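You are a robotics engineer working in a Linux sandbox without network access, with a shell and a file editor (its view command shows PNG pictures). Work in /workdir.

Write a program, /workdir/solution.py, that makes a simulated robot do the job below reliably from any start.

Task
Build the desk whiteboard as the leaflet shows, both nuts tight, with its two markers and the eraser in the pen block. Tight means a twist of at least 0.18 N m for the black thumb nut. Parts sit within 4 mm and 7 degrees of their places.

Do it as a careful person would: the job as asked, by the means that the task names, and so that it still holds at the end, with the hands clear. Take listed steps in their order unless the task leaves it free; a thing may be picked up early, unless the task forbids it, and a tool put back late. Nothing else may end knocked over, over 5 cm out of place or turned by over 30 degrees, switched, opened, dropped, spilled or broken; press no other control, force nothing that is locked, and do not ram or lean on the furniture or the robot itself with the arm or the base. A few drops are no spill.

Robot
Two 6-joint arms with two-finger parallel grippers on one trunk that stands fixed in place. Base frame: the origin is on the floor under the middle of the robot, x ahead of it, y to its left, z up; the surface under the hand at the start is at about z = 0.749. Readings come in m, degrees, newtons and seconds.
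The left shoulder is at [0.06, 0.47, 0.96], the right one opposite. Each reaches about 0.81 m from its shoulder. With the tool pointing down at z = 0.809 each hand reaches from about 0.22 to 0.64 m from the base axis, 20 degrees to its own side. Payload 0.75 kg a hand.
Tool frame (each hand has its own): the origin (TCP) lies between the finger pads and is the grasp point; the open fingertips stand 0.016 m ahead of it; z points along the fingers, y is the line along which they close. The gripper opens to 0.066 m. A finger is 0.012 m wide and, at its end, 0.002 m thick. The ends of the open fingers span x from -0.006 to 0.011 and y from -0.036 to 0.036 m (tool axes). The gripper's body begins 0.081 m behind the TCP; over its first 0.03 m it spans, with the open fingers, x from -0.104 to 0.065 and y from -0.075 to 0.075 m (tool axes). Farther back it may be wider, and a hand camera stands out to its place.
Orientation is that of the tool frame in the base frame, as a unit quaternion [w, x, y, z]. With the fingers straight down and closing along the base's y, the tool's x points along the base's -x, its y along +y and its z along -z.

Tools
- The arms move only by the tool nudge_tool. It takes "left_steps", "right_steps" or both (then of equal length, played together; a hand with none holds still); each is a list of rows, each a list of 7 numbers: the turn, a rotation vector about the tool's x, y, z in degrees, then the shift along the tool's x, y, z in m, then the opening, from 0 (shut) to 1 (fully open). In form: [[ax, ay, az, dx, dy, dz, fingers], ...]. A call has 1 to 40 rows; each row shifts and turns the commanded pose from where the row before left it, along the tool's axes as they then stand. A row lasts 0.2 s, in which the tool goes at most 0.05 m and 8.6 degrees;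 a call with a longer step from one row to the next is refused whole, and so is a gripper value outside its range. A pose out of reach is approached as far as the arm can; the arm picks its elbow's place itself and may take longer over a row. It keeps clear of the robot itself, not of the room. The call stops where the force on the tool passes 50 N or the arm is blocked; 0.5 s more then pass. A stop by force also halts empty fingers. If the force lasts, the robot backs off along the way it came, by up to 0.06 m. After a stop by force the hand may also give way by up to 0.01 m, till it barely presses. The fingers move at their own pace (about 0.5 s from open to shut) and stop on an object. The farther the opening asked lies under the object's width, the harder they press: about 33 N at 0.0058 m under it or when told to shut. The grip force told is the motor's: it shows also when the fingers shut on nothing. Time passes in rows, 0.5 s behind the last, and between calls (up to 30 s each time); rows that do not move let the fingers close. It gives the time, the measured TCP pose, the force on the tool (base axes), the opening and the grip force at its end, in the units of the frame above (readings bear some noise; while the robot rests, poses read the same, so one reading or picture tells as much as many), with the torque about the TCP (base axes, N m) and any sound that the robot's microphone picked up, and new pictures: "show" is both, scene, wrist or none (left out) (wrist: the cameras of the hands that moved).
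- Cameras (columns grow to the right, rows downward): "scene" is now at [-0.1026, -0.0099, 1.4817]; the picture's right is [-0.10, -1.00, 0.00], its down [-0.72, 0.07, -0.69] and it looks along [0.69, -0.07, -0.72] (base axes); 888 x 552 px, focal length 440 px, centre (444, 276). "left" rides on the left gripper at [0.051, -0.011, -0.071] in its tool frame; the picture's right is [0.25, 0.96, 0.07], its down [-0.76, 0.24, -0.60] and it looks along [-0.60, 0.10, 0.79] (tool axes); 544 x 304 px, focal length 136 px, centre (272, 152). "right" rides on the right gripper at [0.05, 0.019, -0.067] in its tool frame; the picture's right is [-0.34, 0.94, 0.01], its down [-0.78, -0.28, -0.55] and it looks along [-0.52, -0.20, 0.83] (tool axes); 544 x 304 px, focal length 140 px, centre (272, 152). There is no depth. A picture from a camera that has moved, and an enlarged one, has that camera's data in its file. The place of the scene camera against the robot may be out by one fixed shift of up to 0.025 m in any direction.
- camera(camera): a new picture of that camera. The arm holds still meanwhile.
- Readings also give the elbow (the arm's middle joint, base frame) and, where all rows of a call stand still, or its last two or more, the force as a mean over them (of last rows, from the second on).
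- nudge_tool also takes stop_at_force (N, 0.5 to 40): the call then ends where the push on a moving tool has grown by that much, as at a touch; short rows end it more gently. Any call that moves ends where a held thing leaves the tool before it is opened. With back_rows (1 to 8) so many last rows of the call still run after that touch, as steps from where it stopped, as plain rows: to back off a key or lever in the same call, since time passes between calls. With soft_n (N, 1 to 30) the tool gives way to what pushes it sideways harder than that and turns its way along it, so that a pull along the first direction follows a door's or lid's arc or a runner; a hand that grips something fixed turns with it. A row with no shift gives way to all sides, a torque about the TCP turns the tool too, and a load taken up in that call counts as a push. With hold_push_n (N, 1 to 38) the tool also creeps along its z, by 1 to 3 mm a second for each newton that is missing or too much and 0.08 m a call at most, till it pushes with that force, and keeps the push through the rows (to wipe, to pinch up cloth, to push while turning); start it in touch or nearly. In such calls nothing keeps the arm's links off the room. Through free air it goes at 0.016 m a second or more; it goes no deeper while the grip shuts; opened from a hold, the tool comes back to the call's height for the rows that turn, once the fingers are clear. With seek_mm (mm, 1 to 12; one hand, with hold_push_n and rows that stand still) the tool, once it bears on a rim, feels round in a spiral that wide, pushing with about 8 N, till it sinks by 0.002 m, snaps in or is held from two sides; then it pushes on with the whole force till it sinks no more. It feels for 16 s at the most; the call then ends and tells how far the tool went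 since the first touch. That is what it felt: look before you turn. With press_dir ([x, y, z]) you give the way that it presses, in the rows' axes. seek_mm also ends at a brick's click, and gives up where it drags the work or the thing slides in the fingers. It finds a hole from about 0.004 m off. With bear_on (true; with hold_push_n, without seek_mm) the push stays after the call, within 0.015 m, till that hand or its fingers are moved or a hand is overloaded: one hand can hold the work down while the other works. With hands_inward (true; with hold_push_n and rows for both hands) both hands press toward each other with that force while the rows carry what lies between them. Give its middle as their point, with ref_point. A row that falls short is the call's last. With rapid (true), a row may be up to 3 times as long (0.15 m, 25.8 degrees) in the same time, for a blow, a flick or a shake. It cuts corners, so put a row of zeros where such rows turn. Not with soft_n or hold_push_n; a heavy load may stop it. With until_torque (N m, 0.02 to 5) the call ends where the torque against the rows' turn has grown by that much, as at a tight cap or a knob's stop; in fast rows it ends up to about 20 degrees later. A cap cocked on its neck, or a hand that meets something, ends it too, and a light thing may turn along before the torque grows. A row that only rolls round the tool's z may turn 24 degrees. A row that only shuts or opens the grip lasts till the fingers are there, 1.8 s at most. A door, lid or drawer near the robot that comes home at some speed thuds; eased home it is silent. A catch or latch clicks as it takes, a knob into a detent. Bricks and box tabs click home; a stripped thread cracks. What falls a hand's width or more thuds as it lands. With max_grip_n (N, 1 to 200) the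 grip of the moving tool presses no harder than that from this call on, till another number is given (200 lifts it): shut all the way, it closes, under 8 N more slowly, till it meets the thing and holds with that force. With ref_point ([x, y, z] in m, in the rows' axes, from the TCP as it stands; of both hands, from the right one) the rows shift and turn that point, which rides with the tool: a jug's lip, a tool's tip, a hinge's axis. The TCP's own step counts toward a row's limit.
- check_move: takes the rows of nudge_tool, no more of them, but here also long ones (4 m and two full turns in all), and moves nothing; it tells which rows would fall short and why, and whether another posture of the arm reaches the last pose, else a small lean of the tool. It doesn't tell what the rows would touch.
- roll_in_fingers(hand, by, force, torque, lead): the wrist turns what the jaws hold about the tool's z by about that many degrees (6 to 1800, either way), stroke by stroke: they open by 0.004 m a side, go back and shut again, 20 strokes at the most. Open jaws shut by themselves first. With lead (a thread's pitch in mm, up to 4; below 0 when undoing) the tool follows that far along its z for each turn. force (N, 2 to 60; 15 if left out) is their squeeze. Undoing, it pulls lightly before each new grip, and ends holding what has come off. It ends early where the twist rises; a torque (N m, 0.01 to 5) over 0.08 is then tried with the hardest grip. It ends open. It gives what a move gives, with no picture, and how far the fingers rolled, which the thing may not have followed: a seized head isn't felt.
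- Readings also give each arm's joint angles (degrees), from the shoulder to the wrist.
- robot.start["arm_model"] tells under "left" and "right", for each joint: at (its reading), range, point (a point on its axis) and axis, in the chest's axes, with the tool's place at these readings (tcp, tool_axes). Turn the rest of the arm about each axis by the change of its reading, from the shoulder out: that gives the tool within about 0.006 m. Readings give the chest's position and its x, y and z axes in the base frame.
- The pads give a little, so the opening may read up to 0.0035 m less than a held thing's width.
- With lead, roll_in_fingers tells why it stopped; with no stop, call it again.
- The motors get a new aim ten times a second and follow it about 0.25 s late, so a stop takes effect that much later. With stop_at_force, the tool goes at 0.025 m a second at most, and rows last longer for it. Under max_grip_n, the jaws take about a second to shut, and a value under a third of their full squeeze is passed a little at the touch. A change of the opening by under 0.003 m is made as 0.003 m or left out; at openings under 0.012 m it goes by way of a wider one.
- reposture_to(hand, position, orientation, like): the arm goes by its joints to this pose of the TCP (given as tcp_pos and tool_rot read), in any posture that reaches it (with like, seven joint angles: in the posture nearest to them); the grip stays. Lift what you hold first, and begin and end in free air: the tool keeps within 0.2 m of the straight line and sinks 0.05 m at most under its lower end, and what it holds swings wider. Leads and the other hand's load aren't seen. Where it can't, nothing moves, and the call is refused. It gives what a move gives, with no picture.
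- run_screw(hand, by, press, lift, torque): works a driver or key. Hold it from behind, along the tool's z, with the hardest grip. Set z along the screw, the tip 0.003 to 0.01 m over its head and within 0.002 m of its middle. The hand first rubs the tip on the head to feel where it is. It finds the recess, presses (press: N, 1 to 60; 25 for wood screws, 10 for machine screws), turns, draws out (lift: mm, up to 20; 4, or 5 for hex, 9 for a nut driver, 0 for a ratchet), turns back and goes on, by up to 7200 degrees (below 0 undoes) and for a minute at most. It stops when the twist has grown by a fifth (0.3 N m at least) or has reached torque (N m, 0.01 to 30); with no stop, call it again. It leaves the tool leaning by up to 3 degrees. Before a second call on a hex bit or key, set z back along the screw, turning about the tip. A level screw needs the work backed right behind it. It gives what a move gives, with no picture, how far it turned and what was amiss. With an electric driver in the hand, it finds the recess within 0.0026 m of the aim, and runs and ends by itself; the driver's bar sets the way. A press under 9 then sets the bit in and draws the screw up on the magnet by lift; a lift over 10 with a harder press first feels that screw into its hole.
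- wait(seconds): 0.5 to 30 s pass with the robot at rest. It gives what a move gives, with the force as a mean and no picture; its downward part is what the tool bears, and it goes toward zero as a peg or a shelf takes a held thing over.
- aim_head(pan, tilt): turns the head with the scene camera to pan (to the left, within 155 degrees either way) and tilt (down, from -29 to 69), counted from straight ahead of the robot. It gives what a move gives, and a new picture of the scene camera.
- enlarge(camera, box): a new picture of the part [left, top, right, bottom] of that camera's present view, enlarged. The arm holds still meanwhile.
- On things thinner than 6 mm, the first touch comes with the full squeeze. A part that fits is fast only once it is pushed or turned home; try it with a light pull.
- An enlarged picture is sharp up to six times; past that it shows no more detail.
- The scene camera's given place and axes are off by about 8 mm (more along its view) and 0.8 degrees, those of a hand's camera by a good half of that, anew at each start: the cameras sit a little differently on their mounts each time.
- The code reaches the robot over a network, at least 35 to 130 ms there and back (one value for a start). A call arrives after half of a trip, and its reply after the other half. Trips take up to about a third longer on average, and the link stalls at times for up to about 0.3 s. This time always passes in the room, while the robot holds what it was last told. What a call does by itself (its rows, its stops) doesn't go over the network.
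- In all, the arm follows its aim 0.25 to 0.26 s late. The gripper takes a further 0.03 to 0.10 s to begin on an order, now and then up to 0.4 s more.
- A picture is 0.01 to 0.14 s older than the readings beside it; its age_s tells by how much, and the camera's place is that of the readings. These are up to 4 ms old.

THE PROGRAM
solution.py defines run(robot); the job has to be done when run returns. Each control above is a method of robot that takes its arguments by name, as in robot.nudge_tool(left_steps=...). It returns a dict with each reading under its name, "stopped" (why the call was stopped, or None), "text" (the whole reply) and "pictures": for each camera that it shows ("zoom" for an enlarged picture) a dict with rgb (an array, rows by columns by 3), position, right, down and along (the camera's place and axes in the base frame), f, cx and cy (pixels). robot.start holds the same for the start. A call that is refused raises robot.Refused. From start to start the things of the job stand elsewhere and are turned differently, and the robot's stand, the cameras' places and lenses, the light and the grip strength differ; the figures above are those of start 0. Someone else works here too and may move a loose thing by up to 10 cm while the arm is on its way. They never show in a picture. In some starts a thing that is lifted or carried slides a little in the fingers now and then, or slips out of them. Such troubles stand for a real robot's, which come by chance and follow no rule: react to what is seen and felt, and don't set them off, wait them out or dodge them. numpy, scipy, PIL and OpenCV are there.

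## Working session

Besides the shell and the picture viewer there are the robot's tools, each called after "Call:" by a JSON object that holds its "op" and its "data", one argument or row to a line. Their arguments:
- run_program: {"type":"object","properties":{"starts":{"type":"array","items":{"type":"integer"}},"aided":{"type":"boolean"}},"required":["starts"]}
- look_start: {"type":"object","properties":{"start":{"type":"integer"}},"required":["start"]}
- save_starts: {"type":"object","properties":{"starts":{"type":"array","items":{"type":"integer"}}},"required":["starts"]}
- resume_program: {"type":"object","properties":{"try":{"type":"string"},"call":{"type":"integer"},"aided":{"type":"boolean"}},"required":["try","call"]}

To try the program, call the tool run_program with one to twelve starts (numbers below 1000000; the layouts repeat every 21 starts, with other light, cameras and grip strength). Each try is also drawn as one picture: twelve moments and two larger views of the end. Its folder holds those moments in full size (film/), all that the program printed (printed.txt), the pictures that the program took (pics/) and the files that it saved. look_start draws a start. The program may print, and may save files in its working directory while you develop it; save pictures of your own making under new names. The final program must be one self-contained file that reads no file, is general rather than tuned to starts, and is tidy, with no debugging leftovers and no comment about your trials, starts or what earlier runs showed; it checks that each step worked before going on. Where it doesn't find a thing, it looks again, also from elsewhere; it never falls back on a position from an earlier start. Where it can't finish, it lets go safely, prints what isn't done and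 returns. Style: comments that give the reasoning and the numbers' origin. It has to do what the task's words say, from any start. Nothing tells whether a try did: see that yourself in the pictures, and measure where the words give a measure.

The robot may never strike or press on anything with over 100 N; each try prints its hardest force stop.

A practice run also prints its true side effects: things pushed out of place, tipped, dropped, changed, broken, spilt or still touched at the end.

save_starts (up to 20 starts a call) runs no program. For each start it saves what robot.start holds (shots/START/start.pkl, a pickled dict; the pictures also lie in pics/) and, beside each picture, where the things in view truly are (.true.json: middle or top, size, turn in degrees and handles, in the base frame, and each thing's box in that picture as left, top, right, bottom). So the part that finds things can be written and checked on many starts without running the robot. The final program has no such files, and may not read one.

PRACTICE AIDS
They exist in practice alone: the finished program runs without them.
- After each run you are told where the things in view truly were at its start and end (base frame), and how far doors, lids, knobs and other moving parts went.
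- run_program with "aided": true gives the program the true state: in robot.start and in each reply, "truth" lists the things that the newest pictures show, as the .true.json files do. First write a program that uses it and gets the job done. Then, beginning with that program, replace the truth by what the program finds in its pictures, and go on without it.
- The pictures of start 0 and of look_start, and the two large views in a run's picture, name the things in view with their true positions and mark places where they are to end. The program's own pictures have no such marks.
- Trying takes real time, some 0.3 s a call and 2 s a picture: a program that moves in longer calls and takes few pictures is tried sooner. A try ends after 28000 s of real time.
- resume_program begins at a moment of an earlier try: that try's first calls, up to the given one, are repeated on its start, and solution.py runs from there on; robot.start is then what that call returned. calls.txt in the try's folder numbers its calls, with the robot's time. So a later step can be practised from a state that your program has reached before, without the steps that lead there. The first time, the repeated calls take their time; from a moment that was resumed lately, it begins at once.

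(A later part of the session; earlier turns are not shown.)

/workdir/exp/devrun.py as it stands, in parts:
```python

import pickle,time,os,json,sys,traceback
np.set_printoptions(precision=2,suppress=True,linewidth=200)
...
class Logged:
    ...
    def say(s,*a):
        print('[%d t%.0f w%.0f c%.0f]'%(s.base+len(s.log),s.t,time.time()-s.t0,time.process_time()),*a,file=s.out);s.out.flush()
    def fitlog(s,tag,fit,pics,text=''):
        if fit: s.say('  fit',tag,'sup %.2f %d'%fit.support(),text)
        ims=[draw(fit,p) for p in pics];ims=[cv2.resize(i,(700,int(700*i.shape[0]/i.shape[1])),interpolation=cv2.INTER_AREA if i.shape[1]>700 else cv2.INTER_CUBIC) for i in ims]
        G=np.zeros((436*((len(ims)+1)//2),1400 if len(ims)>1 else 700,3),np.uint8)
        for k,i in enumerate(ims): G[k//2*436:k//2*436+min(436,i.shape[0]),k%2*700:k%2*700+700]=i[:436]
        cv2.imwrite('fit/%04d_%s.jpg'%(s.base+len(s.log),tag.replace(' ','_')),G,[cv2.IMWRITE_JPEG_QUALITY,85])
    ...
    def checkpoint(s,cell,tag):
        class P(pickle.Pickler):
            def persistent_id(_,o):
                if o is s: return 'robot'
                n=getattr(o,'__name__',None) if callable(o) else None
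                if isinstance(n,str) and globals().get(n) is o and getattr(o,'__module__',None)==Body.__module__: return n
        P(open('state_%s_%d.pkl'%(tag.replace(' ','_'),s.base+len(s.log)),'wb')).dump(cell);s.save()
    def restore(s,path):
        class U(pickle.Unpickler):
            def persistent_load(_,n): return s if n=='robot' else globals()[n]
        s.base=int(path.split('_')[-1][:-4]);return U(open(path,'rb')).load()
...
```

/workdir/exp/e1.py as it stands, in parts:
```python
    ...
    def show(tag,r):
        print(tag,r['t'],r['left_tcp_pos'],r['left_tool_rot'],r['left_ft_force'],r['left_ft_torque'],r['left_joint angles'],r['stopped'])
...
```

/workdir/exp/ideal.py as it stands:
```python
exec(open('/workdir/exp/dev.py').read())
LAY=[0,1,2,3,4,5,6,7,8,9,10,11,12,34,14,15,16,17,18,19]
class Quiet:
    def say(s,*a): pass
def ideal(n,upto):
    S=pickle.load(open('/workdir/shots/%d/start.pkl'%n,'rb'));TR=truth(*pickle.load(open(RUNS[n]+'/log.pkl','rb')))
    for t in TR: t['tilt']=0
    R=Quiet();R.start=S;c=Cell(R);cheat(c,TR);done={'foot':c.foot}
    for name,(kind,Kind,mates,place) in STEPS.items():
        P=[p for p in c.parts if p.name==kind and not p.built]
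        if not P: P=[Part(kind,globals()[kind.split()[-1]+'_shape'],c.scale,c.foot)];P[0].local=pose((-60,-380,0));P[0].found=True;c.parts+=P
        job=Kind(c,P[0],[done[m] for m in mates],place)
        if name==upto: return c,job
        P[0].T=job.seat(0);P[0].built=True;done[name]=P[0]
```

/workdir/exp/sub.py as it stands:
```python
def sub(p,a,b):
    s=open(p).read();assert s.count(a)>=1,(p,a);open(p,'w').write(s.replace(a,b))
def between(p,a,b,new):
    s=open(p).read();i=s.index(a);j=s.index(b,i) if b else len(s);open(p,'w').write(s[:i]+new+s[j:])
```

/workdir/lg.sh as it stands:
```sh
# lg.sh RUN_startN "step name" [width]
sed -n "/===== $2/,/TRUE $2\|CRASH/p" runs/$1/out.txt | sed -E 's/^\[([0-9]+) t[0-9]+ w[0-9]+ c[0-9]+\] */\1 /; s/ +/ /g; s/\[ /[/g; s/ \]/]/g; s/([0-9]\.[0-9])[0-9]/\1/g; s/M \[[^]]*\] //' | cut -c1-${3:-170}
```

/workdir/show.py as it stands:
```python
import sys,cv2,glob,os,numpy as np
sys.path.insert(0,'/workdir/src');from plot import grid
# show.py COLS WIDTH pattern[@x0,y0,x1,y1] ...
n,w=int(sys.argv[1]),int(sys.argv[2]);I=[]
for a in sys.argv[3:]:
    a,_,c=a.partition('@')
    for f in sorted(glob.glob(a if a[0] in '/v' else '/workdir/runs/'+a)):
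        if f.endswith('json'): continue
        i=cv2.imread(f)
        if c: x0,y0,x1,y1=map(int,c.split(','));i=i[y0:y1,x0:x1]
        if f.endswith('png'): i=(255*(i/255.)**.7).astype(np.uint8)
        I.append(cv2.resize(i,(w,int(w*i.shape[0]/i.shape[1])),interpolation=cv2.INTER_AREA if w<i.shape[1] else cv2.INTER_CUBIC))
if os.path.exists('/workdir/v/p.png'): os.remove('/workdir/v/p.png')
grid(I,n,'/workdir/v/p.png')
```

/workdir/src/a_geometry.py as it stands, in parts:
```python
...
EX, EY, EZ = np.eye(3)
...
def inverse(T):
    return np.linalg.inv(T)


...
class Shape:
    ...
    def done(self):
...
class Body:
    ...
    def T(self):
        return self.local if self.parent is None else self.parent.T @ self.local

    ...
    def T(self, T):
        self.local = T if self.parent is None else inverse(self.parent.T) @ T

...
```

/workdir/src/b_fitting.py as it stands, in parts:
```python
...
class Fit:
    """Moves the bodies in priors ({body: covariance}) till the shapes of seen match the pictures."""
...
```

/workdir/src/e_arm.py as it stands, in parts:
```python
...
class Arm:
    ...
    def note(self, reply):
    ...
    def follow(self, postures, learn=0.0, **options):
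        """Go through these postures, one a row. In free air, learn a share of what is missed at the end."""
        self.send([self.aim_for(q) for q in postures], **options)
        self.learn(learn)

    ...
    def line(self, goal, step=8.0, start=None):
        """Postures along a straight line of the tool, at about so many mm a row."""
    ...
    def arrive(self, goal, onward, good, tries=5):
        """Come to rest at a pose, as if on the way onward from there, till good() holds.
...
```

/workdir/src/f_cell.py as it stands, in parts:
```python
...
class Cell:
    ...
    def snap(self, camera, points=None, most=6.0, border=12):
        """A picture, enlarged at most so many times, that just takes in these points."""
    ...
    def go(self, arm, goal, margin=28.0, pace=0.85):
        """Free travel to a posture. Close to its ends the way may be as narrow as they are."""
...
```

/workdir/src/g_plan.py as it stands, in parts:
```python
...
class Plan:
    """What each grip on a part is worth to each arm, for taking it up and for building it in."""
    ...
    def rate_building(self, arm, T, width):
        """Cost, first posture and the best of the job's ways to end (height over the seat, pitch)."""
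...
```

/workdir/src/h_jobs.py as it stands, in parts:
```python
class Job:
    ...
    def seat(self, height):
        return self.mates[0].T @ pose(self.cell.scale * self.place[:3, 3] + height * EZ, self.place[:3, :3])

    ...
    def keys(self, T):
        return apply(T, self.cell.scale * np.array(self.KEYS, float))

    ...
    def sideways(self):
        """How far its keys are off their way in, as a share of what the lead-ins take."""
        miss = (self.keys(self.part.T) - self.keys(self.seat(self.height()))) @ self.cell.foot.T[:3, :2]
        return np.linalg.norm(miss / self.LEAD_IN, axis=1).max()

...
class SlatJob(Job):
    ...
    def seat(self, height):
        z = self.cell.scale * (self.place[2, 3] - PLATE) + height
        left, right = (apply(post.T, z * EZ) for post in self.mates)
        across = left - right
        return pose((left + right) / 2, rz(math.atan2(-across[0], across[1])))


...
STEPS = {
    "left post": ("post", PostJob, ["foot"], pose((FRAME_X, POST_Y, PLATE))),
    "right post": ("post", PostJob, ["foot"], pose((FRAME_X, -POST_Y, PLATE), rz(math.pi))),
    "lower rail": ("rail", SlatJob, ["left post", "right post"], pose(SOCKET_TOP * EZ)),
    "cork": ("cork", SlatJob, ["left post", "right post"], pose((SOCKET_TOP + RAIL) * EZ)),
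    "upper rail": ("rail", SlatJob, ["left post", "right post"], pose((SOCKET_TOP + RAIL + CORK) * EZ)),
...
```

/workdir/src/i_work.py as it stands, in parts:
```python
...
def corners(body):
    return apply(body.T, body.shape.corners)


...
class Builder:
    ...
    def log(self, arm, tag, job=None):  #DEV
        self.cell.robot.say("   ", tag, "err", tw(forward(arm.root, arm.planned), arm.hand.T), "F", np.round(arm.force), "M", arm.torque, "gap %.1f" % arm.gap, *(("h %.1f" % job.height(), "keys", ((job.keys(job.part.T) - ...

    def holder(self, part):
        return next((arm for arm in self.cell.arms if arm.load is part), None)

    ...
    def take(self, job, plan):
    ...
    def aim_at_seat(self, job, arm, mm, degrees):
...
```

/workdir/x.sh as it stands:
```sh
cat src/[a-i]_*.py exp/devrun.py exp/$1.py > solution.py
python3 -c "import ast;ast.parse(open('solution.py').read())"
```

```bash
cd /workdir
ls runs/016_start8/*.pkl; cat > exp/e11.py <<'E'
def main(R):
    b=R.restore(glob.glob('/workdir/runs/016_start8/state_red*')[0]);c=b.cell
    kind,Kind,mates,place=STEPS['right nut'];part=min((p for p in c.parts if p.name==kind),key=lambda p:p.T[0,3])
    job=Kind(c,part,[b.done[m] for m in mates],place);plan=Plan(c,job)
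    for a in c.arms: plan.building[a]=plan.building[a]+np.where(plan.grips.T[0][:,2,2]<-.99,0,np.inf)
    b.take(job,plan);arm=b.holder(part)
    cost,q,end=plan.rate_building(arm,plan.grips.turns@inverse(part.local),arm.gap);k=np.argmin(cost);part.local=part.local@inverse(plan.grips.turns[k])
    c.go(arm,q[k])
    tool=lambda h:job.seat(h)@inverse(part.local)
    def tr():
        c.robot.fitlog('nut',None,[c.snap(arm.camera,corners(part),3),c.snap(c.eye,corners(part))])
        R.say('TRUTH',[{a:v for a,v in t.items() if a not in('box','name')} for t in R.truth if 'nut' in t['name'] and t['centre'][2]>.9])
    b.aim_at_seat(job,arm,1.5,2.5);arm.follow(arm.line(tool(job.depth+10),5),.4);b.aim_at_seat(job,arm,.6,.6)
    arm.arrive(tool(job.depth+3),-7*EZ,lambda:job.sideways()<1);b.log(arm,'entry',job);R.checkpoint((b,job.part),'entry')
    for h in (9,6,3):
        arm.follow(arm.line(tool(h),2));b.log(arm,'to %d'%h,job);tr()
    R.checkpoint((b,job.part),'on')
    for k in range(12):
        r=R.roll_in_fingers(hand=arm.name,by=360,force=15,lead=1,torque=0.1);R.say(r['text'].split('\n')[-1]);arm.note(r);b.log(arm,'rolled',job);tr()
        if 'twist' in r['text'] or 'tight' in r['text']: break
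    R.checkpoint((b,job.part),'rolled')
E
sed -i 's/^import pickle,time,os,json,sys,traceback/import pickle,time,os,json,sys,traceback,glob/' exp/devrun.py; sh x.sh e11
```

```text
runs/016_start8/log.pkl
runs/016_start8/state_bar_346.pkl
runs/016_start8/state_block_426.pkl
runs/016_start8/state_blue_marker_485.pkl
runs/016_start8/state_cal_74.pkl
runs/016_start8/state_cork_236.pkl
runs/016_start8/state_eraser_456.pkl
runs/016_start8/state_left_post_103.pkl
runs/016_start8/state_lower_rail_201.pkl
runs/016_start8/state_panel_316.pkl
runs/016_start8/state_red_marker_515.pkl
runs/016_start8/state_right_post_149.pkl
runs/016_start8/state_sign_373.pkl
runs/016_start8/state_upper_rail_283.pkl
```

Call:
{"op": "resume_program", "data": {
  "try": "016_start8",
  "call": 515,
  "aided": true
}}

```text
start 8: the program ran to its end; ended at 900 s after 69 calls; force stops 0; side effects: none; picture: runs/017_start8/film.png
truly, at the start (base frame, m): grooved post middle [0.511, 0.18, 0.866], turned 174.0 degrees; grooved post middle [0.432, 0.188, 0.866], turned 174.0 degrees; cross rail middle [0.406, 0.13, 0.774], turned 163.0 degrees; cork strip middle [0.351, -0.426, 0.774], turned 174.0 degrees; cross rail middle [0.408, 0.083, 0.774], turned -9.0 degrees; white panel middle [0.344, -0.491, 0.809], turned 174.0 degrees; top bar middle [0.409, 0.022, 0.773], turned 179.0 degrees; yellow sign middle [0.33, -0.097, 0.775], turned -86.0 degrees; pen block middle [0.281, -0.123, 0.771], turned 84.0 degrees; slim blue marker middle [0.352, 0.196, 0.817], turned -72.0 degrees; slim red marker middle [0.288, 0.202, 0.817], turned 151.0 degrees; green eraser middle [0.292, -0.374, 0.773], turned -43.0 degrees; black thumb nut middle [0.514, -0.28, 0.764],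 turned 138.0 degrees; black thumb nut middle [0.318, -0.222, 0.764], turned -16.0 degrees; memo board foot middle [0.437, -0.164, 0.778], turned -96.0 degrees; framing board middle [0.377, -0.158, 0.766], turned -96.0 degrees
truly, at the end (base frame, m): grooved post middle [0.46, -0.287, 0.882], turned -95.0 degrees; grooved post middle [0.484, -0.047, 0.882], turned 84.0 degrees; cross rail middle [0.472, -0.166, 0.806], turned -96.0 degrees; cork strip middle [0.472, -0.166, 0.83], turned -96.0 degrees; cross rail middle [0.472, -0.168, 0.854], turned -96.0 degrees; white panel middle [0.472, -0.167, 0.914], turned 84.0 degrees; top bar middle [0.472, -0.167, 0.973], turned -96.0 degrees; yellow sign middle [0.472, -0.167, 0.987], turned -96.0 degrees; pen block middle [0.402, -0.16, 0.787], turned -96.0 degrees; slim blue marker middle [0.408, -0.104, 0.833], turned 7.0 degrees; slim red marker middle [0.404, -0.144, 0.833], turned 67.0 degrees; green eraser middle [0.398, -0.199, 0.805], turned 85.0 degrees; black thumb nut middle [0.515, -0.28, 0.764], turned 138.0 degrees; black thumb nut middle [0.439, -0.352, 0.764], turned -146.0 degrees; memo board foot middle [0.437, -0.164, 0.778], turned -96.0 degrees; framing board middle [0.378, -0.158, 0.766], turned -96.0 degrees
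truly, parts that move: plus key slides from 0 (shut) to 2 (open) mm: -0 at the start, -0 to -0 on the way, -0 at the end; equals key slides from 0 (shut) to 2 (open) mm: -0 at the start, -0 to -0 on the way, -0 at the end
```

```bash
cd /workdir; ls -d runs/017*; sed -n '/entry/,$p' runs/017*/out.txt | sed -E 's/^\[([0-9]+) t([0-9]+) w[0-9]+ c[0-9]+\] */\1 t\2 /; s/ +/ /g' | cut -c1-260 | head -60
```

```text
runs/017_start8
539 t820 entry err [-0.24 -0.09 1.32 0.05 0.07 -0.17] F [ 2. -0. 4.] M [-0.22 0.25 0. ] gap 24.9 h 15.3 keys [-0.27 -0.13 0. ]
540 t822 to 9 err [ 2.28 2.42 4.08 0.46 -0.82 0.06] F [ 9. 4. 15.] M [-0.2 0.31 0.02] gap 24.9 h 13.1 keys [2.27 2.77 0. ]
542 t822 TRUTH [{'centre': [0.463, -0.282, 0.999], 'size': [0.026, 0.026, 0.015], 'yaw': 69.0, 'tilt': 3, 'foot_top_z': [0.99, 1.007]}]
543 t823 to 6 err [ 2.78 2.66 7.05 0.65 -1.31 0.03] F [ 9. 3. 18.] M [-0.27 0.32 0.01] gap 24.9 h 13.0 keys [2.89 3.09 0. ]
545 t823 TRUTH [{'centre': [0.464, -0.282, 0.999], 'size': [0.026, 0.026, 0.015], 'yaw': 69.0, 'tilt': 3, 'foot_top_z': [0.99, 1.007]}]
546 t824 to 3 err [ 2.75 2.78 10.08 0.74 -1.57 0.15] F [ 6. 3. 18.] M [-0.28 0.31 -0.02] gap 24.9 h 13.1 keys [2.93 3.19 0. ]
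548 t824 TRUTH [{'centre': [0.464, -0.282, 0.999], 'size': [0.026, 0.026, 0.015], 'yaw': 69.0, 'tilt': 3, 'foot_top_z': [0.991, 1.007]}]
549 t846 !! roll_in_fingers ['heard: thud', 'fingers rolled: 230.0', 'strokes: 2', 'stopped: the grip shut on nothing']
549 t846 stopped: the grip shut on nothing
549 t846 rolled err [ -7.49 -12.51 -0.05 1.59 -5.49 121.07] F [-2. -0. 0.] M [ 0.2 -0.2 0. ] gap 4.5 h 3.1 keys [-4.47 -8.42 0. ]
551 t846 TRUTH []
552 t876 !! roll_in_fingers ['fingers rolled: 0.0', 'strokes: 0', 'stopped: the grip shut on nothing']
552 t876 stopped: the grip shut on nothing
552 t876 rolled err [ -8.81 -12.18 -0.47 -2.34 4.49 -102.13] F [-0. 0. -2.] M [ 0.17 -0.27 0.03] gap 0.0 h 2.7 keys [-11.12 -10.34 0. ]
554 t876 TRUTH []
555 t879 !! roll_in_fingers ['fingers rolled: 0.0', 'strokes: 0', 'stopped: the jaws are shut, and hold nothing']
555 t879 stopped: the jaws are shut, and hold nothing
555 t879 rolled err [ -8.81 -12.18 -0.47 -2.34 4.49 -102.13] F [-1. -0. -1.] M [ 0.12 -0.27 -0.02] gap 0.0 h 2.7 keys [-11.12 -10.34 0. ]
557 t879 TRUTH []
558 t881 !! roll_in_fingers ['fingers rolled: 0.0', 'strokes: 0', 'stopped: the jaws are shut, and hold nothing']
558 t881 stopped: the jaws are shut, and hold nothing
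558 t881 rolled err [ -8.81 -12.18 -0.47 -2.34 4.49 -102.13] F [-0. -0. -2.] M [ 0.18 -0.29 0. ] gap 0.0 h 2.7 keys [-11.12 -10.34 0. ]
560 t881 TRUTH []
561 t884 !! roll_in_fingers ['fingers rolled: 0.0', 'strokes: 0', 'stopped: the jaws are shut, and hold nothing']
561 t884 stopped: the jaws are shut, and hold nothing
561 t884 rolled err [ -8.81 -12.18 -0.47 -2.34 4.49 -102.13] F [-1. -1. -2.] M [ 0.16 -0.24 0. ] gap 0.0 h 2.7 keys [-11.12 -10.34 0. ]
563 t884 TRUTH []
564 t886 !! roll_in_fingers ['fingers rolled: 0.0', 'strokes: 0', 'stopped: the jaws are shut, and hold nothing']
564 t886 stopped: the jaws are shut, and hold nothing
564 t886 rolled err [ -8.81 -12.18 -0.47 -2.34 4.49 -102.13] F [-2. -0. -2.] M [ 0.16 -0.26 0. ] gap 0.0 h 2.7 keys [-11.12 -10.34 0. ]
566 t886 TRUTH []
567 t888 !! roll_in_fingers ['fingers rolled: 0.0', 'strokes: 0', 'stopped: the jaws are shut, and hold nothing']
567 t888 stopped: the jaws are shut, and hold nothing
567 t888 rolled err [ -8.81 -12.18 -0.47 -2.34 4.49 -102.13] F [-1. -0. -1.] M [ 0.18 -0.24 -0.03] gap 0.0 h 2.7 keys [-11.12 -10.34 0. ]
569 t888 TRUTH []
570 t891 !! roll_in_fingers ['fingers rolled: 0.0', 'strokes: 0', 'stopped: the jaws are shut, and hold nothing']
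570 t891 stopped: the jaws are shut, and hold nothing
570 t891 rolled err [ -8.81 -12.18 -0.47 -2.34 4.49 -102.13] F [-1. 0. -2.] M [ 0.17 -0.25 -0.03] gap 0.0 h 2.7 keys [-11.12 -10.34 0. ]
572 t891 TRUTH []
573 t893 !! roll_in_fingers ['fingers rolled: 0.0', 'strokes: 0', 'stopped: the jaws are shut, and hold nothing']
573 t893 stopped: the jaws are shut, and hold nothing
573 t893 rolled err [ -8.81 -12.18 -0.47 -2.34 4.49 -102.13] F [-0. 0. -1.] M [ 0.18 -0.28 -0.02] gap 0.0 h 2.7 keys [-11.12 -10.34 0. ]
575 t893 TRUTH []
576 t895 !! roll_in_fingers ['fingers rolled: 0.0', 'strokes: 0', 'stopped: the jaws are shut, and hold nothing']
576 t895 stopped: the jaws are shut, and hold nothing
576 t895 rolled err [ -8.81 -12.18 -0.47 -2.34 4.49 -102.13] F [-1. -0. -2.] M [ 0.14 -0.24 0.01] gap 0.0 h 2.7 keys [-11.12 -10.34 0. ]
578 t895 TRUTH []
579 t898 !! roll_in_fingers ['fingers rolled: 0.0', 'strokes: 0', 'stopped: the jaws are shut, and hold nothing']
579 t898 stopped: the jaws are shut, and hold nothing
579 t898 rolled err [ -8.81 -12.18 -0.47 -2.34 4.49 -102.13] F [-2. 0. -2.] M [ 0.09 -0.23 0. ] gap 0.0 h 2.7 keys [-11.12 -10.34 0. ]
581 t898 TRUTH []
582 t900 !! roll_in_fingers ['fingers rolled: 0.0', 'strokes: 0', 'stopped: the jaws are shut, and hold nothing']
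582 t900 stopped: the jaws are shut, and hold nothing
582 t900 rolled err [ -8.81 -12.18 -0.47 -2.34 4.49 -102.13] F [-2. -0. -2.] M [ 0.12 -0.25 -0.01] gap 0.0 h 2.7 keys [-11.12 -10.34 0. ]
584 t900 TRUTH []
```

```bash
cd /workdir && wc -l src/*.py exp/*.py && ls runs | tail -12 && ls data | head -30 && nproc && df -h . | tail -1
```

```text
   235 src/a_geometry.py
   216 src/b_fitting.py
   120 src/c_kit.py
   237 src/d_kinematics.py
   188 src/e_arm.py
   275 src/f_cell.py
   188 src/g_plan.py
   130 src/h_jobs.py
   202 src/i_work.py
    24 src/kin0.py
    19 src/plot.py
    12 exp/an.py
    68 exp/base.py
    24 exp/cal1.py
    33 exp/cal2.py
    21 exp/cal3.py
    34 exp/cal4.py
    46 exp/dev.py
    78 exp/devrun.py
    34 exp/e1.py
     5 exp/e10.py
    21 exp/e11.py
    42 exp/e2.py
    21 exp/e3.py
    15 exp/e4.py
    44 exp/e5.py
    32 exp/e6.py
    29 exp/e7.py
     2 exp/e8.py
    50 exp/e9.py
    48 exp/fitdim.py
    16 exp/hand.py
    14 exp/ideal.py
    61 exp/kitp.py
    36 exp/lag.py
    26 exp/lag2.py
    19 exp/lag3.py
     6 exp/lag4.py
    29 exp/lag5.py
    42 exp/mock.py
    10 exp/p1.py
     4 exp/sub.py
    24 exp/tq.py
  2780 total
012_start5
013_start5
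013_start8
014_start5
015_start16
015_start5
015_start8
016_start1
016_start16
016_start5
016_start8
017_start8
2
/dev/vda        252G  2.1G   80G   3% /ls: cannot access 'data': No such file or directory
```

```bash
cd /workdir && cat src/a_geometry.py src/b_fitting.py
```

```text
import itertools
import math

import cv2
import numpy as np
from scipy.spatial.transform import Rotation

cv2.setNumThreads(1)

# ----------------------------------------------------------------------------
# Geometry. Lengths are in mm and angles in radians, except at the robot's
# interface. A pose is a 4x4 matrix; a twist is (shift, rotation vector) in
# world axes, about the origin of the pose that it is applied to.
# ----------------------------------------------------------------------------
DEG = math.pi / 180
EX, EY, EZ = np.eye(3)


def rx(a):
    c, s = math.cos(a), math.sin(a)
    return np.array([[1.0, 0, 0], [0, c, -s], [0, s, c]])


def ry(a):
    c, s = math.cos(a), math.sin(a)
    return np.array([[c, 0, s], [0, 1.0, 0], [-s, 0, c]])


def rz(a):
    c, s = math.cos(a), math.sin(a)
    return np.array([[c, -s, 0], [s, c, 0], [0, 0, 1.0]])


def rotation(v):
    return cv2.Rodrigues(np.asarray(v, float))[0]


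def rotation_vector(R):
    return Rotation.from_matrix(R).as_rotvec()


def unit(v):
    return v / (np.linalg.norm(v, axis=-1, keepdims=True) + 1e-12)


def norm(v):
    return float(np.linalg.norm(v))


def pose(p=(0, 0, 0), R=None):
    T = np.eye(4)
    T[:3, 3] = p
    if R is not None:
        T[:3, :3] = R
    return T


def poses(p, R):
    T = np.zeros(R.shape[:-2] + (4, 4))
    T[..., :3, :3], T[..., :3, 3], T[..., 3, 3] = R, p, 1
    return T


def inverse(T):
    return np.linalg.inv(T)


def apply(T, points):
    return np.asarray(points) @ T[:3, :3].T + T[:3, 3]


def shifted(T, by):
    return poses(T[..., :3, 3] + by, T[..., :3, :3])


def back(T, by=42.0):
    """A tool pose drawn back along the fingers; after 42 mm their tips clear any of the parts."""
    return shifted(T, -by * T[..., :3, 2])


def up(T, by):
    return shifted(T, by * EZ)


def twisted(T, twist):
    return pose(T[:3, 3] + twist[:3], rotation(twist[3:]) @ T[:3, :3])


def twist_between(A, B):
    turn = rotation_vector(B[..., :3, :3] @ np.swapaxes(A[..., :3, :3], -1, -2))
    return np.concatenate([B[..., :3, 3] - A[..., :3, 3], turn], -1)


def turned_about(T, point, R):
    return pose(point + R @ (T[:3, 3] - point), R @ T[:3, :3])


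def heading(T):
    return math.atan2(T[1, 0] - T[0, 1], T[0, 0] + T[1, 1])


def spread(mm, degrees):
    """Covariance of a twist from standard deviations (one for all axes, or three)."""
    return np.diag(np.r_[np.ones(3) * mm, np.ones(3) * degrees * DEG] ** 2 + 1e-12)


class Shape:
    """A thing as the cameras see it (short edge pieces) and as it takes up room (boxes, rods)."""

    PIECE = 1.5

    def __init__(self, scale=1.0):
        self.scale = scale
        self.pieces, self.boxes, self.rods = [], [], []

    def _add(self, points, along, reach, radius=0.0, sides=(EZ * 0, EZ * 0)):
        # A piece: middle, direction, half length, radius of its rounding, the two faces
        # that the rounding joins, its number of siblings and a lot for thinning them out.
        n = len(points)
        lot = (0.618 * np.arange(n) + 0.1) % 1
        s = self.scale
        self.pieces.append(np.column_stack([
            points * s, np.broadcast_to(along, (n, 3)), np.broadcast_to(reach, n) * s,
            np.full(n, radius * s), np.tile(np.r_[sides], (n, 1)), np.full(n, n), lot]))

    def edge(self, a, b, radius=0.0, sides=(EZ * 0, EZ * 0)):
        a, b = np.array(a, float), np.array(b, float)
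        length = norm(b - a)
        n = max(1, int(length / self.PIECE - 0.5))
        t = (np.arange(n) + 1) / (n + 1)
        for r in ((radius, -radius) if radius else (0.0,)):
            self._add(a + t[:, None] * (b - a), (b - a) / length,
                      np.minimum(t, 1 - t) * length * 0.8, r, sides)

    def ring(self, x, y, z, radius):
        n = max(12, int(2 * math.pi * radius / self.PIECE))
        a = 2 * math.pi * np.arange(n) / n
        out = np.column_stack([np.cos(a), np.sin(a), 0 * a])
        self._add(radius * out + (x, y, z), np.cross(EZ, out), 0.2 * radius)

    def outline(self, corners, z):
        for a, b in zip(corners, corners[1:] + corners[:1]):
            self.edge((*a, z), (*b, z))

    def opening(self, x, y, z, wide, long):
        self.outline([(x + i * wide / 2, y + j * long / 2) for i, j in ((-1, -1), (1, -1), (1, 1), (-1, 1))], z)

    def prism(self, corners, z0, z1):
        self.outline(corners, z0)
        self.outline(corners, z1)
        for c in corners:
            self.edge((*c, z0), (*c, z1))

    def solid(self, x, y, z0, z1, wide, long, radius=0.0):
        self.boxes.append(np.array([x, y, (z0 + z1) / 2, wide / 2, long / 2, (z1 - z0) / 2, radius]) * self.scale)

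    def box(self, x, y, z0, z1, wide, long, radius=0.0):
        self.solid(x, y, z0, z1, wide, long, radius)
        middle = np.array([x, y, (z0 + z1) / 2])
        half = np.diag([wide / 2 - radius, long / 2 - radius, (z1 - z0) / 2 - radius])
        for k, i, j in itertools.product(range(3), (-1, 1), (-1, 1)):
            u, v = i * half[(k + 1) % 3], j * half[(k + 2) % 3]
            self.edge(middle + u + v - half[k], middle + u + v + half[k], radius, (unit(u), unit(v)))

    def rod(self, x, y, z0, z1, radius, rings=(0, 1)):
        self.rods.append(np.array([x, y, z0, z1, radius]) * self.scale)
        self.edge((x, y, z0), (x, y, z1), radius)
        for k in rings:
            self.ring(x, y, (z0, z1)[k], radius)

    def done(self):
        self.pieces = np.vstack(self.pieces) if self.pieces else np.zeros((0, 16))
        self.boxes = np.array(self.boxes).reshape(-1, 7)
        self.rods = np.array(self.rods).reshape(-1, 5)
        x, y, z0, z1, r = self.rods.T
        # Every solid as a box (middle, half sizes), for the coarser questions of room.
        self.hulls = np.vstack([self.boxes[:, :6], np.column_stack([x, y, (z0 + z1) / 2, r, r, (z1 - z0) / 2])])
        self.low = (self.hulls[:, :3] - self.hulls[:, 3:]).min(0)
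        self.high = (self.hulls[:, :3] + self.hulls[:, 3:]).max(0)
        self.middle = (self.low + self.high) / 2
        self.corners = np.array(list(itertools.product(*zip(self.low, self.high))))
        return self

    def hides(self, eye, points, margin):
        """Which points (own frame) lie behind this shape from eye; margin grows the solids."""
        ray = points - eye
        ray[np.abs(ray) < 1e-9] = 1e-9

        def through(middle, half, ray):
            a, b = (middle - half - eye) / ray, (middle + half - eye) / ray
            return np.maximum(np.minimum(a, b).max(1), 0), np.minimum(np.maximum(a, b).min(1), 1)

        near = np.flatnonzero(np.less(*through(self.middle, self.high - self.middle + 1 + abs(margin), ray)))
        hidden = np.zeros(len(points), bool)
        if not len(near):
            return hidden
        ray = ray[near]
        for box in self.boxes:
            if (np.abs(eye - box[:3]) > box[3:6] + 8).any():     # a camera's own housing hides nothing from it
                hidden[near] |= np.less(*through(box[:3], box[3:6] + margin - 0.33 * box[6], ray))
        for x, y, z0, z1, r in self.rods:
            enter, leave = through(np.array([x, y, (z0 + z1) / 2]), np.array([r, r, (z1 - z0) / 2]) + margin, ray)
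            o = eye[:2] - (x, y)
            a, b = (ray[:, :2] ** 2).sum(1), ray[:, :2] @ o
            root = np.sqrt(np.maximum(b * b - a * (o @ o - (r + margin) ** 2), 0))
            hidden[near] |= np.maximum(enter, (-b - root) / a) < np.minimum(leave, (-b + root) / a)
        return hidden


class Body:
    """Something with a pose, possibly carried by another body. Cameras are bodies without a shape."""

    def __init__(self, name, shape=None, T=None, parent=None, margin=-0.06):
        self.name, self.shape, self.parent, self.margin = name, shape, parent, margin
        self.local = np.eye(4) if T is None else T

    @property
    def T(self):
        return self.local if self.parent is None else self.parent.T @ self.local

    @T.setter
    def T(self, T):
        self.local = T if self.parent is None else inverse(self.parent.T) @ T

    @property
    def middle(self):
        return apply(self.T, self.shape.middle)

    def attach(self, parent):
        T = self.T
        self.parent = parent
        self.T = T

    def chain(self):
        return [self] + (self.parent.chain() if self.parent else [])


# ----------------------------------------------------------------------------
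# Fitting shapes to pictures. The read poses of hands and cameras are off by
# millimetres and degrees, so all that has to be exact is measured by laying
# the parts' edges on the edges in (enlarged) pictures.
# ----------------------------------------------------------------------------
RANDOM = np.random.default_rng(0)


def camera_pose(data):
    u, _, v = np.linalg.svd(np.column_stack([data["right"], data["down"], data["along"]]))
    return pose(1000 * np.array(data["position"]), u @ v)


class Lens:
    def __init__(self, data, camera):
        self.camera = camera
        self.f = data["f"]
        self.centre = np.array([data["cx"], data["cy"]]) - 0.5     # pixel middles lie at halves
        self.size = np.array(data["rgb"].shape[1::-1])

    def project(self, points):
        q = apply(inverse(self.camera.T), points)
        return self.centre + self.f * q[..., :2] / np.maximum(q[..., 2:], 1e-3), q[..., 2]

    def shows(self, points, border=0):
        uv, depth = self.project(points)
        return (depth > 10) & (uv > border).all(-1) & (uv < self.size - 1 - border).all(-1)

    def rays(self, uv):
        q = (np.asarray(uv, float) - self.centre) / self.f
        return np.concatenate([q, np.ones_like(q[..., :1])], -1) @ self.camera.T[:3, :3].T

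    def on_level(self, uv, z):
        eye, ray = self.camera.T[:3, 3], self.rays(uv)
        return eye + ray * (z - eye[2]) / np.minimum(ray[..., 2:], -1e-3)


class Camera(Body):
    def __init__(self, name, data, T, parent):
        super().__init__(name, None, T, parent)
        self.lens = Lens(data, self)


class Picture(Lens):
    def __init__(self, data, camera):
        super().__init__(data, camera)
        self.rgb = np.ascontiguousarray(data["rgb"], np.float32)
        self.smooth = cv2.GaussianBlur(self.rgb, (0, 0), 0.7)
        # Most of a picture is plain, so the median slope measures its grain.
        slope = np.linalg.norm(self.smooth[::3, 2:] - self.smooth[::3, :-2], axis=2)
        self.grain = float(np.median(slope)) + 0.5

    def sample(self, uv, image=None):
        flat = np.asarray(uv, np.float32).reshape(-1, uv.shape[-2], 2)
        out = cv2.remap(self.smooth if image is None else image, flat, None, cv2.INTER_LINEAR,
                        borderMode=cv2.BORDER_REPLICATE)
        return out.reshape(uv.shape[:-1] + out.shape[2:])


def unhidden(eye, points, bodies):
    clear = np.ones(len(points), bool)
    for body in bodies:
        back = inverse(body.T)
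        left = np.flatnonzero(clear)
        clear[left] = ~body.shape.hides(apply(back, eye), apply(back, points[left]), body.margin)
    return clear


def edge_pieces(picture, body, others, spacing=9.0):
    """The pieces of a body's edges that a picture should show: point, direction, half length, weight."""
    T, eye = body.T, picture.camera.T[:3, 3]
    P = body.shape.pieces
    view = P[:, :3] - apply(inverse(T), eye)
    far = np.linalg.norm(view, axis=1)
    across = np.cross(P[:, 3:6], view / far[:, None])
    slant = np.linalg.norm(across, axis=1)
    # Long edges are thinned more: the short ones alone fix a part along its length.
    keep = P[:, 15] < Shape.PIECE * slant * picture.f / far / (spacing * np.clip(P[:, 14] / 25, 0.4, 1.6))
    # A rounded edge shows where the line of sight grazes it, between its two faces.
    out = unit(across) * P[:, 7:8]
    keep &= ((out * P[:, 8:11]).sum(1) >= 0) & ((out * P[:, 11:14]).sum(1) >= 0) & (slant > 0.12)
    points = apply(T, P[:, :3] + out)
    keep &= picture.shows(points, 4)
    chosen = np.flatnonzero(keep)
    chosen = chosen[unhidden(eye, points[chosen], [body] + [b for b in others if b is not body])]
    P = P[chosen]
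    return points[chosen], P[:, 3:6] @ T[:3, :3].T, P[:, 6], 1 / np.sqrt(1 + P[:, 14] / 60)


class Probes:
    """For each edge piece in a picture: the picture's edges that lie across from it."""

    CANDIDATES = 5

    def __init__(self, picture, body, others, free, spacing):
        self.picture, self.body = picture, body
        self.points, along, half, self.weight = edge_pieces(picture, body, others, spacing)
        C = picture.camera.T
        self.uv, depth = picture.project(self.points)
        ahead = picture.project(self.points + 0.1 * along)[0] - self.uv
        self.half = np.minimum(half * np.linalg.norm(ahead, axis=1) / 0.1, 7.0)
        self.tangent = unit(ahead)
        self.normal = self.tangent @ np.array([[0.0, 1.0], [-1.0, 0.0]])
        tilt = ((self.uv - picture.centre) * self.normal).sum(1) / picture.f
        pull = (np.column_stack([self.normal, -tilt]) * (picture.f / depth)[:, None]) @ C[:3, :3].T
        self.jacobian = np.zeros((len(pull), 6 * len(free)))
        for k, node in enumerate(free):
            sign = (node in body.chain()) - (node in picture.camera.chain())
            lever = self.points - node.T[:3, 3]
            self.jacobian[:, 6 * k:6 * k + 6] = sign * np.hstack([pull, np.cross(lever, pull)])

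    def search(self, reach):
        reach = int(min(max(reach, 4), 70)) + 4
        steps = np.arange(-reach - 1, reach + 2.0)
        taps = np.linspace(-1, 1, 7)[:, None, None] * (self.half[:, None] * self.tangent)
        uv = (self.uv + taps)[:, :, None] + steps[:, None] * self.normal[:, None]
        profile = self.picture.sample(uv).mean(0)
        slope = np.linalg.norm(profile[:, 2:] - profile[:, :-2], axis=2)
        before, here, after = slope[:, 2:-4], slope[:, 3:-3], slope[:, 4:-2]
        # Edges of things are sharp and shadows soft: only what stands out of its surroundings counts.
        sharp = (here - 0.8 * np.minimum(slope[:, :-6], slope[:, 6:])) / self.picture.grain
        sharp = np.where((here > before) & (here >= after), sharp, 0) ** 2
        trust = sharp / (sharp + 2.5 * (4 / (1 + self.half))[:, None])
        offset = steps[4:-4] + 0.5 * (before - after) / np.minimum(before + after - 2 * here, -1e-6)
        best = np.argsort(-trust * np.exp(-0.7 * (steps[4:-4] / reach) ** 2), axis=1)[:, :self.CANDIDATES]
        self.offsets = np.clip(np.take_along_axis(offset, best, 1), -reach, reach)
        self.trust = np.take_along_axis(trust, best, 1)

    def agreement(self, blur=0.9):
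        return (self.trust * np.exp(-0.5 * (self.offsets / blur) ** 2)).max(1)


def best_twists(probes, mean, cov, tries):
    """The twists that lay most edge pieces on edges: annealed soft matching from several guesses."""
    J, weight, offsets, trust = (np.concatenate([getattr(p, name) for p in probes]).astype(np.float32)
                                 for name in ("jacobian", "weight", "offsets", "trust"))
    information = np.linalg.inv(cov)
    wander = np.sqrt(((J @ cov) * J).sum(1))
    rows = np.arange(len(J))

    def cost(x):
        return 0.5 * (((x - mean) @ information) * (x - mean)).sum(1)

    def matches(x, blur):
        miss = offsets - (x.astype(np.float32) @ J.T)[:, :, None]
        return trust * np.exp(-0.5 * np.minimum((miss / blur[:, None]) ** 2, 40))

    x = np.zeros((1, len(mean)))
    blurs = [np.full(len(J), b, np.float32) for b in (1.5, 1.0, 0.8)]
    if tries > 1:
        coarse = np.clip(0.3 * wander, 1.2, 9).astype(np.float32)
        steps = np.arange(-80, 81, dtype=np.float32)
        table = np.log1p((trust[:, None] * np.exp(-0.5 * np.minimum(
            ((offsets[:, None] - steps[:, None]) / coarse[:, None, None]) ** 2, 40))).max(2) / 0.4)
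        guesses = mean + RANDOM.normal(size=(100 * tries, len(mean))) @ np.linalg.cholesky(cov).T
        few = rows[::1 + len(J) // 700]
        cells = np.clip(np.rint(guesses @ J[few].T).astype(int) + 80, 0, 160)
        x = np.vstack([x, guesses[np.argsort(-(table[few, cells] @ weight[few]))[:tries]]])
        blurs = [np.maximum(coarse * k, 0.9) for k in (1.3, 1, 1, 0.7, 0.7, 0.5, 0.35, 0.25, 0.15)] + blurs[1:]
    for blur in blurs:
        like = matches(x, blur)
        total = like.sum(2) + 1e-9
        aim = (like * offsets).sum(2) / total
        grip = (weight * total / (total + 0.4) / blur ** 2).astype(float)
        H = (J.T * grip[:, None, :]) @ J + information
        x = np.linalg.solve(H, ((grip * aim) @ J + information @ mean)[..., None])[..., 0]
    best = np.argmax(np.log1p(matches(x, blurs[-1]).max(2) / 0.4) @ weight - cost(x))
    return x[best], np.linalg.inv(H[best])


class Fit:
    """Moves the bodies in priors ({body: covariance}) till the shapes of seen match the pictures."""

    def __init__(self, pictures, seen, others, priors, tries=12, rounds=3, spacing=9.0):
        self.free = list(priors)
        begin = [node.local.copy() for node in self.free]
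        cov = np.zeros((6 * len(priors), 6 * len(priors)))
        for k, node in enumerate(self.free):
            cov[6 * k:6 * k + 6, 6 * k:6 * k + 6] = priors[node]
        self.cov = cov
        for n in range(rounds + 1):
            probes = [Probes(p, b, others, self.free, spacing) for p in pictures for b in seen]
            self.probes = [p for p in probes if len(p.uv)]
            wander = [np.sqrt(((p.jacobian @ cov) * p.jacobian).sum(1)).max() for p in self.probes]
            # While the first guess is far off, its linear picture of the matter is too: search twice.
            wide = tries > 1 and (n == 0 or n == 1 and rounds > 2 and max(wander, default=0) > 10)
            for p, w in zip(self.probes, wander):
                p.search(2.5 * w / (1 + 2 * n) if wide else 4)
            if n == rounds or not self.probes or not self.free:
                break
            mean = np.concatenate([twist_between(node.T, (node.parent.T if node.parent else np.eye(4)) @ T)
                                   for node, T in zip(self.free, begin)])
            if wide and n:
                x, self.cov = best_twists(self.probes, 0 * mean, cov / 9, tries)
            else:
                x, self.cov = best_twists(self.probes, mean, cov, tries if wide else 1)
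            for k, node in sorted(enumerate(self.free), key=lambda item: -len(item[1].chain())):
                node.T = twisted(node.T, x[6 * k:6 * k + 6])

    def support(self, body=None, camera=None):
        """The share of the edge pieces that lie on an edge, and their number."""
        probes = [p for p in self.probes if body in (None, p.body) and camera in (None, p.picture.camera)]
        if not probes:
            return 0.0, 0
        weight = np.concatenate([p.weight for p in probes])
        return float(np.concatenate([p.agreement() for p in probes]) @ weight / weight.sum()), len(weight)

    def merit(self, body):
        """How many more of a body's edge pieces lie on an edge than would by chance."""
        return float(sum((p.agreement() - 0.35) @ p.weight for p in self.probes if p.body is body))

    def covariance(self, node):
        k = 6 * self.free.index(node)
        return self.cov[k:k + 6, k:k + 6]
```

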